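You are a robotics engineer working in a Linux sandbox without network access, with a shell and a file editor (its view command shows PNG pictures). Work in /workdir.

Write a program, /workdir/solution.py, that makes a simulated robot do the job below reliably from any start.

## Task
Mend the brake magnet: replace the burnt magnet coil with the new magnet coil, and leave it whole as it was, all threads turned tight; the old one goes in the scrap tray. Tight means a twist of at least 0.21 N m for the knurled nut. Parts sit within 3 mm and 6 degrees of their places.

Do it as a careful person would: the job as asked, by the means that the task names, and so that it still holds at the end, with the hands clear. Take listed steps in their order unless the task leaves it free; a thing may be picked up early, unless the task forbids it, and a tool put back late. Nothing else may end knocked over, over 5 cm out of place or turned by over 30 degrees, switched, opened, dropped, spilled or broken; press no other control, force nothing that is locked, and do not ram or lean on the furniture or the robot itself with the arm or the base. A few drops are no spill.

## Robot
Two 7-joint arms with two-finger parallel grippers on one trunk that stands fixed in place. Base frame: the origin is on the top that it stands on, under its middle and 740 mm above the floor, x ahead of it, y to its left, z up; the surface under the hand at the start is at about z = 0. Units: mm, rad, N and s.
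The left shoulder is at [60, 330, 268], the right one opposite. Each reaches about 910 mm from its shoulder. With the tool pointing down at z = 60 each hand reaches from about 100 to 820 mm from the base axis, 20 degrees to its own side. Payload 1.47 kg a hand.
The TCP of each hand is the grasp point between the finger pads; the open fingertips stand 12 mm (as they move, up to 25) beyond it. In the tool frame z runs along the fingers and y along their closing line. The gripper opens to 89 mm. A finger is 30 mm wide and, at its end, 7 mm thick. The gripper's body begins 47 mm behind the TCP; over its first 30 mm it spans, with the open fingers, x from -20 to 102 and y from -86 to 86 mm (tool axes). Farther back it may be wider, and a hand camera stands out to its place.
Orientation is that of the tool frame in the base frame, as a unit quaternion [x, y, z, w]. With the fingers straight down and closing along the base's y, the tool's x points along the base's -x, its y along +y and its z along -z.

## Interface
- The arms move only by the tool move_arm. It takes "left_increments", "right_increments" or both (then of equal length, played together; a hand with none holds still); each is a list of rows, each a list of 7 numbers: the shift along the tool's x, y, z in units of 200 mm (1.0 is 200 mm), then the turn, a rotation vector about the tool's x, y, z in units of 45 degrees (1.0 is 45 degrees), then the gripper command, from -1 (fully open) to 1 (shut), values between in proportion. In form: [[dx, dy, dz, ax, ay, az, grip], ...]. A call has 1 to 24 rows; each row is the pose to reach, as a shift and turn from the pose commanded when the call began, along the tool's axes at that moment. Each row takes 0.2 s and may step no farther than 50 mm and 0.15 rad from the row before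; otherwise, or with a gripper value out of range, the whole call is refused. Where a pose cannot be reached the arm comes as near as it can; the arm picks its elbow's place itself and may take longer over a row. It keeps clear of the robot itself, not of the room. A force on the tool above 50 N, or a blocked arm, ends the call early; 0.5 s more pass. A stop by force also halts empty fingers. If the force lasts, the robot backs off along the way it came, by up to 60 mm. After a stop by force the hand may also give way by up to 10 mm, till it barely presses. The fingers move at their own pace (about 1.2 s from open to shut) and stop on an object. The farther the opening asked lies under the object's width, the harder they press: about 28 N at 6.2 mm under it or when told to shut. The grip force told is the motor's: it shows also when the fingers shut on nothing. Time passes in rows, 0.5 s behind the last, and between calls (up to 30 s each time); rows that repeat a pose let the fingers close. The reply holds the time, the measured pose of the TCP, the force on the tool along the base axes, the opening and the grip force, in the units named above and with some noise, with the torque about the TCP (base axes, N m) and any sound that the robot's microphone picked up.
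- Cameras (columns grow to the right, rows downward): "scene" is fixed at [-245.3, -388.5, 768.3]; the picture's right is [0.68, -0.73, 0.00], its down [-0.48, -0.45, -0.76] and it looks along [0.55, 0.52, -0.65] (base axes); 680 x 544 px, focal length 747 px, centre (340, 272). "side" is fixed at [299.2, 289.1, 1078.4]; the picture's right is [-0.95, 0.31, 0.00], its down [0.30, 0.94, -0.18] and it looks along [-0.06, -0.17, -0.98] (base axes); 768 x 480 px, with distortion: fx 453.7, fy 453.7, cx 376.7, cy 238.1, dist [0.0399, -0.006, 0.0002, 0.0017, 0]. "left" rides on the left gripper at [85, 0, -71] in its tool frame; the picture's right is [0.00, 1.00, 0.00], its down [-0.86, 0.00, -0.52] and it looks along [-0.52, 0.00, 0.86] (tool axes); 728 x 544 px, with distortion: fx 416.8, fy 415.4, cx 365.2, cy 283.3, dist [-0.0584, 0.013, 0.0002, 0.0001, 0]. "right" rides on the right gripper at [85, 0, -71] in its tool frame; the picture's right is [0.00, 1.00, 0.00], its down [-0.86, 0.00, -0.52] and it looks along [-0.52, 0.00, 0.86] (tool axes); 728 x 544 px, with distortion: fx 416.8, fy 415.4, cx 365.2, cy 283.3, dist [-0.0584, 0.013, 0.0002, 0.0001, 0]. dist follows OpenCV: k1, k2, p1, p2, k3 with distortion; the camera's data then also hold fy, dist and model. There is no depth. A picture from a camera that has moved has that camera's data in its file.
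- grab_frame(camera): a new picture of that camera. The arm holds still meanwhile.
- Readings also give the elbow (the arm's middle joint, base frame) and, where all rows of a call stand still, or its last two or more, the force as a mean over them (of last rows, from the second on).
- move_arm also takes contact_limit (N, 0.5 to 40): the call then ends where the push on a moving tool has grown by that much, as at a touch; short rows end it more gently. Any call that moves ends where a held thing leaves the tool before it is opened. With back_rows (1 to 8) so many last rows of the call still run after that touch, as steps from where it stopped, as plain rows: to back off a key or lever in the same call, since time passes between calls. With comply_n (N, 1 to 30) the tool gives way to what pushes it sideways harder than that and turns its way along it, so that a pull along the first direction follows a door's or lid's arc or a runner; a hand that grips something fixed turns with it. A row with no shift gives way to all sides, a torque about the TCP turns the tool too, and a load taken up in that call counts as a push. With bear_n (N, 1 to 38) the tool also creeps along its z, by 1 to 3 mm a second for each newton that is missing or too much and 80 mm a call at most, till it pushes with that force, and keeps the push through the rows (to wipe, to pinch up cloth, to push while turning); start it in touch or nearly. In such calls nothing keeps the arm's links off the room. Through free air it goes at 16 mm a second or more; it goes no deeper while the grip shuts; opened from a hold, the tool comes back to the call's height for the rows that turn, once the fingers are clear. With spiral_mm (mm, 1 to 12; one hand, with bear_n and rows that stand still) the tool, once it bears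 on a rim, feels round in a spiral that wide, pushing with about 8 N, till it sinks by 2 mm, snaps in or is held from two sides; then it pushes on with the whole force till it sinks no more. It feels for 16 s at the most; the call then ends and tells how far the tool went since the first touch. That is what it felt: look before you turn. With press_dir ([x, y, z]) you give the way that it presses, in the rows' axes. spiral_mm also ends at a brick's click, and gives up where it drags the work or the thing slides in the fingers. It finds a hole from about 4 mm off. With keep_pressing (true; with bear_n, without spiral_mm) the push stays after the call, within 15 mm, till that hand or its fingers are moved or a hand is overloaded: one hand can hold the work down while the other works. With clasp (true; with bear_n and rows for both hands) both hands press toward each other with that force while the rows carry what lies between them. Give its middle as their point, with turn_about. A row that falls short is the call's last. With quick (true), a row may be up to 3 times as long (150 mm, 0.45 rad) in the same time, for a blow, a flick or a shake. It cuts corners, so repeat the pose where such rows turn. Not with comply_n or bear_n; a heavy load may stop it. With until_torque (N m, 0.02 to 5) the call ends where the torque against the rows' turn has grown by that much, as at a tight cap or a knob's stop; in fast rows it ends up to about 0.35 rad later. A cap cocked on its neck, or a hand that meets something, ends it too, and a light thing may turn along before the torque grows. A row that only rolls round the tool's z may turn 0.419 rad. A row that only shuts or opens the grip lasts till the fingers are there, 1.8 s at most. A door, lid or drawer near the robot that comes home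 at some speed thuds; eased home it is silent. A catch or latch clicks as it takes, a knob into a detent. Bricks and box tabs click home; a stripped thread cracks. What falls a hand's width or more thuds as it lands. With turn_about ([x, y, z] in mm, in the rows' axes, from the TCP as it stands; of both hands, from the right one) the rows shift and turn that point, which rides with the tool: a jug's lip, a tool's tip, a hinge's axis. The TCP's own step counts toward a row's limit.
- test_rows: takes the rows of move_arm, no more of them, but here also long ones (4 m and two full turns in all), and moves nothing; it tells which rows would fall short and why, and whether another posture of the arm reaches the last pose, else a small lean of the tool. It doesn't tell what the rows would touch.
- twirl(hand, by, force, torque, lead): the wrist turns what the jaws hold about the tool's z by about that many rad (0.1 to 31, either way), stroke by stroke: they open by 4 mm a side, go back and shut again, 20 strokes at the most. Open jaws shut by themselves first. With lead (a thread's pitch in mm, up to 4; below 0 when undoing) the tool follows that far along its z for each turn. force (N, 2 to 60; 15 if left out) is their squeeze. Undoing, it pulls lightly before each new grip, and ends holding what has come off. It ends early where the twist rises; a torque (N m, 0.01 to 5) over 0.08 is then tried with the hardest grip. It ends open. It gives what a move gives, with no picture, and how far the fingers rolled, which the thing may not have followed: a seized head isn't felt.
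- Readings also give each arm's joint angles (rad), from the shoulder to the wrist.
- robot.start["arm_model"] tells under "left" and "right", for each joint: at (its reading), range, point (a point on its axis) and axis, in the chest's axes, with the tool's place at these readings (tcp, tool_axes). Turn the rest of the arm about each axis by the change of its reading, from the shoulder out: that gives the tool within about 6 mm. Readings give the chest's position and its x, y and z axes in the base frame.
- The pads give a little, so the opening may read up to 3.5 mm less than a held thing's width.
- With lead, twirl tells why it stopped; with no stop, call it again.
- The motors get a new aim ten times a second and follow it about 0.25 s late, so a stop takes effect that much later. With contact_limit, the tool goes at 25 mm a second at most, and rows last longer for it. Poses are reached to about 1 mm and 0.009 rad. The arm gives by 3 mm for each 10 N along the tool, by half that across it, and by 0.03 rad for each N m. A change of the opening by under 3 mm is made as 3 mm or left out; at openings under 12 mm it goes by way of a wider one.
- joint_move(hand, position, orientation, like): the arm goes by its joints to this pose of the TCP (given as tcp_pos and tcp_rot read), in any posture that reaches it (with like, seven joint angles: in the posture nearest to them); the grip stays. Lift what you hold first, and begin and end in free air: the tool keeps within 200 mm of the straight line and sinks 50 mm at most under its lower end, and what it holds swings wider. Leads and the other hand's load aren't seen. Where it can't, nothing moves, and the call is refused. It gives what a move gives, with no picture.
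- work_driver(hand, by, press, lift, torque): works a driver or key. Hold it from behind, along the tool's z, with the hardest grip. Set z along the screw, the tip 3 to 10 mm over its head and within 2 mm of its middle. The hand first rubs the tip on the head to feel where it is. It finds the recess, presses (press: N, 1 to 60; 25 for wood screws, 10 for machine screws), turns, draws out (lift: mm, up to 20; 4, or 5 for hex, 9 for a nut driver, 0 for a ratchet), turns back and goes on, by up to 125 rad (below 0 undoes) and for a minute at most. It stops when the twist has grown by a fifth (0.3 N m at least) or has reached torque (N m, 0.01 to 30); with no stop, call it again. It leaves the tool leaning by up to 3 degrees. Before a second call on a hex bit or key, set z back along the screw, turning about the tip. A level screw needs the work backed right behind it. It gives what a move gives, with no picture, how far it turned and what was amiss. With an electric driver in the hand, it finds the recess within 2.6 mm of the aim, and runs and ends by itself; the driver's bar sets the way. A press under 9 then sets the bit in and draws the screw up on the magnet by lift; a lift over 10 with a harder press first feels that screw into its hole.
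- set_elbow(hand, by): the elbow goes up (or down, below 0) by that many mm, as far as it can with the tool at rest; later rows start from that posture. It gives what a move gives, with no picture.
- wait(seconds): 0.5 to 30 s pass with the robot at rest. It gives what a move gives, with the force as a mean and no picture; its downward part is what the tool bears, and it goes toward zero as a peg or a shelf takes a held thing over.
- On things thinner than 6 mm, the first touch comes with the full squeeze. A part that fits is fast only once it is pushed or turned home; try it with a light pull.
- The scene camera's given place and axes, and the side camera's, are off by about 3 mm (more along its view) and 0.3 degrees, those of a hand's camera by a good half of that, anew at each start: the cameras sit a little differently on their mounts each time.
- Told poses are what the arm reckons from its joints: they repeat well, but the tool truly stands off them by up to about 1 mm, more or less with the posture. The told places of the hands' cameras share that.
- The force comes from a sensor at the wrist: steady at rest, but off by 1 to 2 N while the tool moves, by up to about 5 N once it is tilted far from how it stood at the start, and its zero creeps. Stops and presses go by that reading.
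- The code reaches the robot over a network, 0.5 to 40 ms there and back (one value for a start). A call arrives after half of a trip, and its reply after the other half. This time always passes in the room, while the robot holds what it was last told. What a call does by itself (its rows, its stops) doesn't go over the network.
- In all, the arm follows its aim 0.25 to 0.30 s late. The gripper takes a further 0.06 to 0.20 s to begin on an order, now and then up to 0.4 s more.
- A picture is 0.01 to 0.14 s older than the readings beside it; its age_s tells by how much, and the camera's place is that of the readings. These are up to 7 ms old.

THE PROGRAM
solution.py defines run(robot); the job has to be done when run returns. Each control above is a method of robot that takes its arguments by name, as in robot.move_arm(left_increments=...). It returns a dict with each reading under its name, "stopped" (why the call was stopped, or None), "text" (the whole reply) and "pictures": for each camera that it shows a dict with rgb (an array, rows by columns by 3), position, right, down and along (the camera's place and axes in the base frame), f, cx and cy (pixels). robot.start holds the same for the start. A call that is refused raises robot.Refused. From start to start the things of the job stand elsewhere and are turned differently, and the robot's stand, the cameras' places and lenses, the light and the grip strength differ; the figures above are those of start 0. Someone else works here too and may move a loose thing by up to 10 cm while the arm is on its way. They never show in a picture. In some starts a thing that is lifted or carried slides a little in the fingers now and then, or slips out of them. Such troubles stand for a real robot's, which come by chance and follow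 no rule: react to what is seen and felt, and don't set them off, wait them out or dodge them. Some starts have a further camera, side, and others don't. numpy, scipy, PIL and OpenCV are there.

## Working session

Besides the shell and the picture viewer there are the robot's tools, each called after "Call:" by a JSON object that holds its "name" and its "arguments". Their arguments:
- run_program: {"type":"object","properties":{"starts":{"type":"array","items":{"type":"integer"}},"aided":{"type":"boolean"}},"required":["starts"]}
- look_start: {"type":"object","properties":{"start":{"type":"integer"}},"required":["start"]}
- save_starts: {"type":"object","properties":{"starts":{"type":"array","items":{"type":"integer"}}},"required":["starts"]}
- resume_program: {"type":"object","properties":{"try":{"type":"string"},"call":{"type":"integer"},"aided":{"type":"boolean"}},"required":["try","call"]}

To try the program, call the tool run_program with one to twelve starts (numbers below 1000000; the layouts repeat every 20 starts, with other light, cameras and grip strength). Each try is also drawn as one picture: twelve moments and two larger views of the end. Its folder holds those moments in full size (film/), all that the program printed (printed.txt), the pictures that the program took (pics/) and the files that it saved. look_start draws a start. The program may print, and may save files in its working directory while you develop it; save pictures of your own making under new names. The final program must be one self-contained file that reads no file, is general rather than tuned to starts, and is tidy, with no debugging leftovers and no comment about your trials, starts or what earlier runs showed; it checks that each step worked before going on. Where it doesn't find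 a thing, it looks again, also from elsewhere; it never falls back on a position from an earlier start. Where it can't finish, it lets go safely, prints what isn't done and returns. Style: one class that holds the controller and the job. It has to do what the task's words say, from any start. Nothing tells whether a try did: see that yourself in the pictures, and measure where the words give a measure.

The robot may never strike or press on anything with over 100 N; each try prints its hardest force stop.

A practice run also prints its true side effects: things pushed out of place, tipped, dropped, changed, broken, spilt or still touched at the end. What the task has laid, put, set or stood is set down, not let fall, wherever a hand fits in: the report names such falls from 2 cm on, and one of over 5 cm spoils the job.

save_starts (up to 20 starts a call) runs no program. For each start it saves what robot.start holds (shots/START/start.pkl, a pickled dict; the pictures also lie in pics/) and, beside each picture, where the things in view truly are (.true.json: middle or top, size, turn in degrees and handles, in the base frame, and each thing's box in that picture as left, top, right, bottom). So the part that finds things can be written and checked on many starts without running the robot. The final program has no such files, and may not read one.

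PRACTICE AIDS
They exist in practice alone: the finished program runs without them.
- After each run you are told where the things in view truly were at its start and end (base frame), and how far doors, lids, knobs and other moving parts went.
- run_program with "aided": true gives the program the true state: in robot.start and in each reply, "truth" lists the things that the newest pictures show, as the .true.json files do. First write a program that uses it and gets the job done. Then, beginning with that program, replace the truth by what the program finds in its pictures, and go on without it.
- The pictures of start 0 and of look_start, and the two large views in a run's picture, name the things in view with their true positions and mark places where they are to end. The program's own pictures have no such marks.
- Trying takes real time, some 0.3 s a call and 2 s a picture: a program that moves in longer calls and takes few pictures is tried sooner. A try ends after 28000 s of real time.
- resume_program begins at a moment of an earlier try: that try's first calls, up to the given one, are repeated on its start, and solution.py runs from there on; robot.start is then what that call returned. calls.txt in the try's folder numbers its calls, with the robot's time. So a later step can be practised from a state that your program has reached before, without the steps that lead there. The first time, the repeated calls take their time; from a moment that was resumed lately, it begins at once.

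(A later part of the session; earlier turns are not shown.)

Call:
{"name": "run_program", "arguments": {"starts": [1010,1011,1012,1013,1014,1015,1016,1017,1018,1019]}}

```text
start 1010: the program ran to its end; ended at 492 s after 288 calls; force stops 0; side effects: none; picture: runs/043_start1010/film.png
truly, at the start (base frame, mm): magnet coil middle [273.0, 302.0, 24.0], turned 6.0 degrees; keeper bar middle [245.0, 0.0, 94.0], turned -90.0 degrees; knurled nut middle [245.0, 0.0, 109.0], turned -90.0 degrees; burnt magnet coil middle [245.0, 0.0, 58.0], turned -90.0 degrees; scrap tray top [250.0, -250.0, 4.0], turned -90.0 degrees; leaflet middle [497.0, 5.0, 133.0], turned -88.0 degrees; scrap tray middle [250.0, -250.0, 15.0], turned -90.0 degrees; brake motor middle [598.0, -370.0, 82.0], turned -82.0 degrees; end shield middle [325.0, -480.0, 12.0], turned 4.0 degrees
truly, at the end (base frame, mm): magnet coil middle [245.0, 0.0, 58.0], turned 90.0 degrees; keeper bar middle [245.0, 0.0, 94.0], turned -90.0 degrees; knurled nut middle [245.0, 0.0, 109.0], turned 101.0 degrees; burnt magnet coil middle [258.0, -250.0, 28.0], turned -90.0 degrees; scrap tray top [250.0, -250.0, 4.0], turned -90.0 degrees; leaflet middle [497.0, 5.0, 133.0], turned -88.0 degrees; scrap tray middle [250.0, -250.0, 15.0], turned -90.0 degrees
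done: find the magnet, the new coil and the tray
done: take the nut off
done: take the keeper bar off
done: put the burnt coil in the scrap tray
done: put the new coil on the core
done: put the keeper bar back
trying again: the knurled nut was missed
looking for the knurled nut
the nut took a twist of 0.31 N m
done: screw the nut on tight

start 1011: the program ran to its end; ended at 767 s after 452 calls; force stops 0; side effects: none; picture: runs/043_start1011/film.png
truly, at the start (base frame, mm): magnet coil middle [137.0, 220.0, 24.0], turned -67.0 degrees; keeper bar middle [145.0, 50.0, 94.0], turned -90.0 degrees; knurled nut middle [145.0, 50.0, 109.0], turned -90.0 degrees; burnt magnet coil middle [145.0, 50.0, 58.0], turned -90.0 degrees; scrap tray top [150.0, -200.0, 4.0], turned -90.0 degrees; brake motor middle [499.0, -320.0, 82.0], turned -82.0 degrees; leaflet middle [399.0, 69.0, 133.0], turned -111.0 degrees; end shield middle [225.0, -430.0, 12.0], turned 4.0 degrees
truly, at the end (base frame, mm): magnet coil middle [146.0, 49.0, 58.0], turned 90.0 degrees; keeper bar middle [145.0, 50.0, 94.0], turned -90.0 degrees; knurled nut middle [145.0, 50.0, 109.0], turned 105.0 degrees; burnt magnet coil middle [158.0, -162.0, 28.0], turned -90.0 degrees; scrap tray top [150.0, -200.0, 4.0], turned -90.0 degrees; leaflet middle [399.0, 69.0, 133.0], turned -111.0 degrees; scrap tray middle [150.0, -200.0, 15.0], turned -90.0 degrees
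done: find the magnet, the new coil and the tray
done: take the nut off
done: take the keeper bar off
done: put the burnt coil in the scrap tray
done: put the new coil on the core
done: put the keeper bar back
the nut took a twist of 0.31 N m
done: screw the nut on tight

start 1012: the program ran to its end; ended at 448 s after 262 calls; force stops 0; side effects: none; picture: runs/043_start1012/film.png
truly, at the start (base frame, mm): magnet coil middle [266.0, 342.0, 24.0], turned 102.0 degrees; keeper bar middle [195.0, 150.0, 94.0], turned -90.0 degrees; knurled nut middle [195.0, 150.0, 109.0], turned -90.0 degrees; burnt magnet coil middle [195.0, 150.0, 58.0], turned -90.0 degrees; scrap tray top [200.0, -100.0, 4.0], turned -90.0 degrees; leaflet middle [533.0, 319.0, 133.0], turned -87.0 degrees; scrap tray middle [200.0, -100.0, 15.0], turned -90.0 degrees
truly, at the end (base frame, mm): magnet coil middle [195.0, 150.0, 58.0], turned 90.0 degrees; keeper bar middle [195.0, 149.0, 94.0], turned -90.0 degrees; knurled nut middle [195.0, 150.0, 109.0], turned 111.0 degrees; burnt magnet coil middle [207.0, -99.0, 28.0], turned -90.0 degrees; scrap tray top [200.0, -100.0, 4.0], turned -90.0 degrees; scrap tray middle [200.0, -100.0, 15.0], turned -90.0 degrees; leaflet middle [533.0, 319.0, 133.0], turned -87.0 degrees
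done: find the magnet, the new coil and the tray
done: take the nut off
done: take the keeper bar off
done: put the burnt coil in the scrap tray
done: put the new coil on the core
done: put the keeper bar back
the nut took a twist of 0.32 N m
done: screw the nut on tight

start 1013: the program ran to its end; ended at 605 s after 354 calls; force stops 0; side effects: none; picture: runs/043_start1013/film.png
truly, at the start (base frame, mm): magnet coil middle [354.0, 64.0, 24.0], turned -156.0 degrees; keeper bar middle [245.0, 0.0, 94.0], turned -90.0 degrees; knurled nut middle [245.0, 0.0, 109.0], turned -90.0 degrees; burnt magnet coil middle [245.0, 0.0, 58.0], turned -90.0 degrees; scrap tray top [250.0, -250.0, 4.0], turned -90.0 degrees; leaflet middle [542.0, 35.0, 133.0], turned -90.0 degrees; scrap tray middle [250.0, -250.0, 15.0], turned -90.0 degrees; brake motor middle [598.0, -370.0, 82.0], turned -82.0 degrees
truly, at the end (base frame, mm): magnet coil middle [245.0, 0.0, 58.0], turned -90.0 degrees; keeper bar middle [245.0, 0.0, 94.0], turned -90.0 degrees; knurled nut middle [245.0, 0.0, 109.0], turned 141.0 degrees; burnt magnet coil middle [258.0, -249.0, 28.0], turned -90.0 degrees; scrap tray top [250.0, -250.0, 4.0], turned -90.0 degrees; leaflet middle [542.0, 35.0, 133.0], turned -90.0 degrees; scrap tray middle [250.0, -250.0, 15.0], turned -90.0 degrees
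done: find the magnet, the new coil and the tray
done: take the nut off
trying again: the keeper bar slipped out of the fingers
looking for the keeper bar
done: take the keeper bar off
done: put the burnt coil in the scrap tray
trying again: the new coil was missed
looking for the new coil
done: put the new coil on the core
done: put the keeper bar back
trying again: the knurled nut slipped out of the fingers
looking for the knurled nut
the nut took a twist of 0.32 N m
done: screw the nut on tight

start 1014: the program ran to its end; ended at 434 s after 242 calls; force stops 0; side effects: none; picture: runs/043_start1014/film.png
truly, at the start (base frame, mm): magnet coil middle [348.0, 69.0, 24.0], turned -1.0 degrees; keeper bar middle [245.0, -50.0, 94.0], turned -90.0 degrees; knurled nut middle [245.0, -50.0, 109.0], turned -90.0 degrees; burnt magnet coil middle [245.0, -50.0, 58.0], turned -90.0 degrees; scrap tray top [250.0, -300.0, 4.0], turned -90.0 degrees; leaflet middle [558.0, 125.0, 133.0], turned -76.0 degrees; scrap tray middle [250.0, -300.0, 15.0], turned -90.0 degrees; brake motor middle [598.0, -420.0, 82.0], turned -82.0 degrees
truly, at the end (base frame, mm): magnet coil middle [244.0, -51.0, 58.0], turned -90.0 degrees; keeper bar middle [245.0, -50.0, 94.0], turned -90.0 degrees; knurled nut middle [245.0, -50.0, 109.0], turned 138.0 degrees; burnt magnet coil middle [273.0, -300.0, 28.0], turned 180.0 degrees; scrap tray top [250.0, -300.0, 4.0], turned -90.0 degrees; scrap tray middle [250.0, -300.0, 15.0], turned -90.0 degrees; leaflet middle [558.0, 125.0, 133.0], turned -76.0 degrees
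done: find the magnet, the new coil and the tray
done: take the nut off
done: take the keeper bar off
done: put the burnt coil in the scrap tray
done: put the new coil on the core
done: put the keeper bar back
the nut took a twist of 0.34 N m
done: screw the nut on tight

start 1015: the program ran to its end; ended at 441 s after 249 calls; force stops 0; side effects: none; picture: runs/043_start1015/film.png
truly, at the start (base frame, mm): magnet coil middle [67.0, 153.0, 24.0], turned 102.0 degrees; keeper bar middle [195.0, 100.0, 94.0], turned -90.0 degrees; knurled nut middle [195.0, 100.0, 109.0], turned -90.0 degrees; burnt magnet coil middle [195.0, 100.0, 58.0], turned -90.0 degrees; scrap tray top [200.0, -150.0, 4.0], turned -90.0 degrees; leaflet middle [488.0, 318.0, 133.0], turned -102.0 degrees; brake motor middle [549.0, -270.0, 82.0], turned -82.0 degrees
truly, at the end (base frame, mm): magnet coil middle [195.0, 99.0, 58.0], turned 90.0 degrees; keeper bar middle [195.0, 100.0, 94.0], turned -90.0 degrees; knurled nut middle [195.0, 100.0, 109.0], turned 81.0 degrees; burnt magnet coil middle [207.0, -149.0, 28.0], turned -90.0 degrees; scrap tray top [200.0, -150.0, 4.0], turned -90.0 degrees; scrap tray middle [200.0, -150.0, 15.0], turned -90.0 degrees; leaflet middle [488.0, 318.0, 133.0], turned -102.0 degrees
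done: find the magnet, the new coil and the tray
done: take the nut off
done: take the keeper bar off
done: put the burnt coil in the scrap tray
done: put the new coil on the core
done: put the keeper bar back
the nut took a twist of 0.28 N m
done: screw the nut on tight

start 1016: the program ran to its end; ended at 586 s after 439 calls; force stops 0; side effects: none; picture: runs/043_start1016/film.png
truly, at the start (base frame, mm): magnet coil middle [178.0, 279.0, 24.0], turned 155.0 degrees; keeper bar middle [195.0, 100.0, 94.0], turned -90.0 degrees; knurled nut middle [195.0, 100.0, 109.0], turned -90.0 degrees; burnt magnet coil middle [195.0, 100.0, 58.0], turned -90.0 degrees; scrap tray top [200.0, -150.0, 4.0], turned -90.0 degrees; leaflet middle [527.0, 249.0, 133.0], turned -76.0 degrees; brake motor middle [548.0, -270.0, 82.0], turned -82.0 degrees; scrap tray middle [200.0, -150.0, 15.0], turned -90.0 degrees
truly, at the end (base frame, mm): magnet coil middle [196.0, 100.0, 58.0], turned 90.0 degrees; keeper bar middle [196.0, 100.0, 94.0], turned -90.0 degrees; knurled nut middle [195.0, 100.0, 109.0], turned 140.0 degrees; burnt magnet coil middle [207.0, -148.0, 28.0], turned -89.0 degrees; scrap tray top [200.0, -150.0, 4.0], turned -90.0 degrees; scrap tray middle [200.0, -150.0, 15.0], turned -90.0 degrees; leaflet middle [527.0, 249.0, 133.0], turned -76.0 degrees
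done: find the magnet, the new coil and the tray
trying again: the knurled nut slipped out of the fingers
looking for the knurled nut
looking for the knurled nut
done: take the nut off
done: take the keeper bar off
done: put the burnt coil in the scrap tray
done: put the new coil on the core
done: put the keeper bar back
the nut took a twist of 0.35 N m
done: screw the nut on tight

start 1017: the program ran to its end; ended at 464 s after 254 calls; force stops 0; side effects: none; picture: runs/043_start1017/film.png
truly, at the start (base frame, mm): magnet coil middle [347.0, 132.0, 24.0], turned 16.0 degrees; keeper bar middle [245.0, 100.0, 94.0], turned -90.0 degrees; knurled nut middle [245.0, 100.0, 109.0], turned -90.0 degrees; burnt magnet coil middle [245.0, 100.0, 58.0], turned -90.0 degrees; scrap tray top [250.0, -150.0, 4.0], turned -90.0 degrees; scrap tray middle [250.0, -150.0, 15.0], turned -90.0 degrees; leaflet middle [577.0, 175.0, 133.0], turned -72.0 degrees; brake motor middle [598.0, -270.0, 82.0], turned -82.0 degrees; end shield middle [325.0, -380.0, 12.0], turned 4.0 degrees
truly, at the end (base frame, mm): magnet coil middle [245.0, 100.0, 58.0], turned 90.0 degrees; keeper bar middle [245.0, 100.0, 94.0], turned -90.0 degrees; knurled nut middle [245.0, 100.0, 109.0], turned -154.0 degrees; burnt magnet coil middle [258.0, -150.0, 28.0], turned -90.0 degrees; scrap tray top [250.0, -150.0, 4.0], turned -90.0 degrees; scrap tray middle [250.0, -150.0, 15.0], turned -90.0 degrees; leaflet middle [577.0, 175.0, 133.0], turned -72.0 degrees
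done: find the magnet, the new coil and the tray
done: take the nut off
done: take the keeper bar off
done: put the burnt coil in the scrap tray
done: put the new coil on the core
done: put the keeper bar back
the nut took a twist of 0.35 N m
done: screw the nut on tight

start 1018: the program ran to its end; ended at 470 s after 283 calls; force stops 0; side effects: none; picture: runs/043_start1018/film.png
truly, at the start (base frame, mm): magnet coil middle [90.0, 199.0, 24.0], turned -25.0 degrees; keeper bar middle [245.0, 0.0, 94.0], turned -90.0 degrees; knurled nut middle [245.0, 0.0, 109.0], turned -90.0 degrees; burnt magnet coil middle [245.0, 0.0, 58.0], turned -90.0 degrees; scrap tray top [250.0, -250.0, 4.0], turned -90.0 degrees; scrap tray middle [250.0, -250.0, 15.0], turned -90.0 degrees; leaflet middle [591.0, 9.0, 133.0], turned -86.0 degrees; brake motor middle [598.0, -370.0, 82.0], turned -82.0 degrees
truly, at the end (base frame, mm): magnet coil middle [245.0, 0.0, 58.0], turned 90.0 degrees; keeper bar middle [245.0, 0.0, 94.0], turned -90.0 degrees; knurled nut middle [245.0, 0.0, 109.0], turned 78.0 degrees; burnt magnet coil middle [256.0, -250.0, 28.0], turned -90.0 degrees; scrap tray top [250.0, -250.0, 4.0], turned -90.0 degrees; scrap tray middle [250.0, -250.0, 15.0], turned -90.0 degrees; leaflet middle [591.0, 9.0, 133.0], turned -86.0 degrees
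done: find the magnet, the new coil and the tray
done: take the nut off
done: take the keeper bar off
done: put the burnt coil in the scrap tray
done: put the new coil on the core
done: put the keeper bar back
the nut took a twist of 0.31 N m
done: screw the nut on tight

start 1019: the program ran to its end; ended at 486 s after 285 calls; force stops 0; side effects: none; picture: runs/043_start1019/film.png
truly, at the start (base frame, mm): magnet coil middle [154.0, 216.0, 24.0], turned -178.0 degrees; keeper bar middle [195.0, 50.0, 94.0], turned -90.0 degrees; knurled nut middle [195.0, 50.0, 109.0], turned -90.0 degrees; burnt magnet coil middle [195.0, 50.0, 58.0], turned -90.0 degrees; scrap tray top [200.0, -200.0, 4.0], turned -90.0 degrees; leaflet middle [453.0, 235.0, 133.0], turned -72.0 degrees; scrap tray middle [200.0, -200.0, 15.0], turned -90.0 degrees; brake motor middle [548.0, -320.0, 82.0], turned -82.0 degrees
truly, at the end (base frame, mm): magnet coil middle [196.0, 50.0, 58.0], turned -90.0 degrees; keeper bar middle [195.0, 50.0, 94.0], turned -90.0 degrees; knurled nut middle [195.0, 50.0, 109.0], turned 95.0 degrees; burnt magnet coil middle [207.0, -182.0, 28.0], turned -90.0 degrees; scrap tray top [200.0, -200.0, 4.0], turned -90.0 degrees; leaflet middle [453.0, 235.0, 133.0], turned -72.0 degrees; scrap tray middle [200.0, -200.0, 15.0], turned -90.0 degrees
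done: find the magnet, the new coil and the tray
done: take the nut off
done: take the keeper bar off
done: put the burnt coil in the scrap tray
done: put the new coil on the core
done: put the keeper bar back
the nut took a twist of 0.35 N m
done: screw the nut on tight
```

View /workdir/runs/042_start1001/film.png

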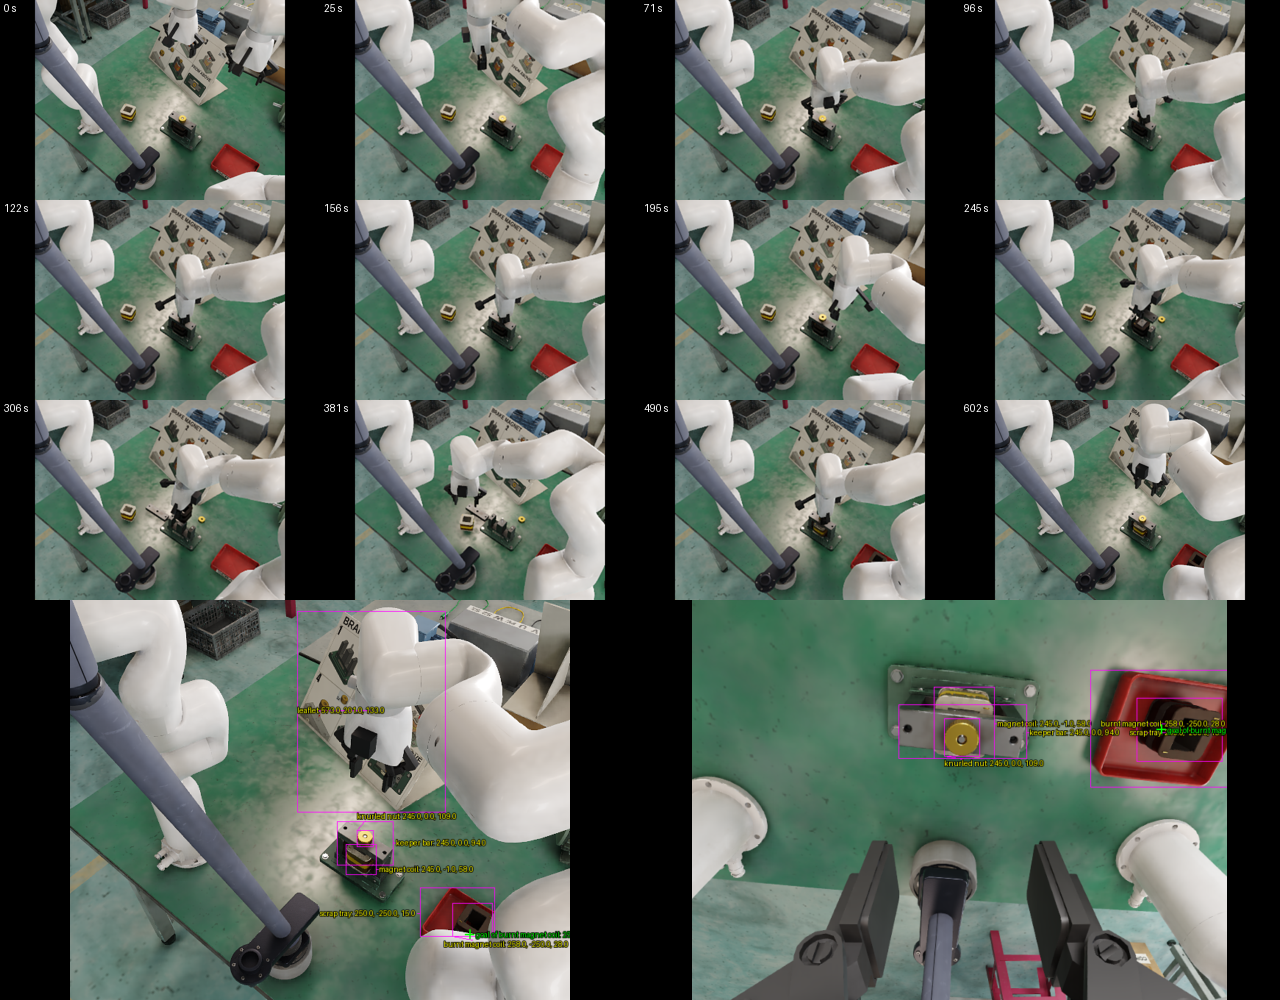

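```bash
cd /workdir && md5sum solution.py && wc -l solution.py && python3 -m py_compile solution.py && echo compiled && grep -nE "DEV|truth|open\(|pickle|imwrite|\.save\(" solution.py; ls runs | tail -22
```

```text
f251fafaa67989fe778425db15454fb2  solution.py
1522 solution.py
compiled
041_start66
041_start69
042_start1000
042_start1001
042_start1002
042_start1003
042_start1004
042_start1005
042_start1006
042_start1007
042_start1008
042_start1009
043_start1010
043_start1011
043_start1012
043_start1013
043_start1014
043_start1015
043_start1016
043_start1017
043_start1018
043_start1019
```

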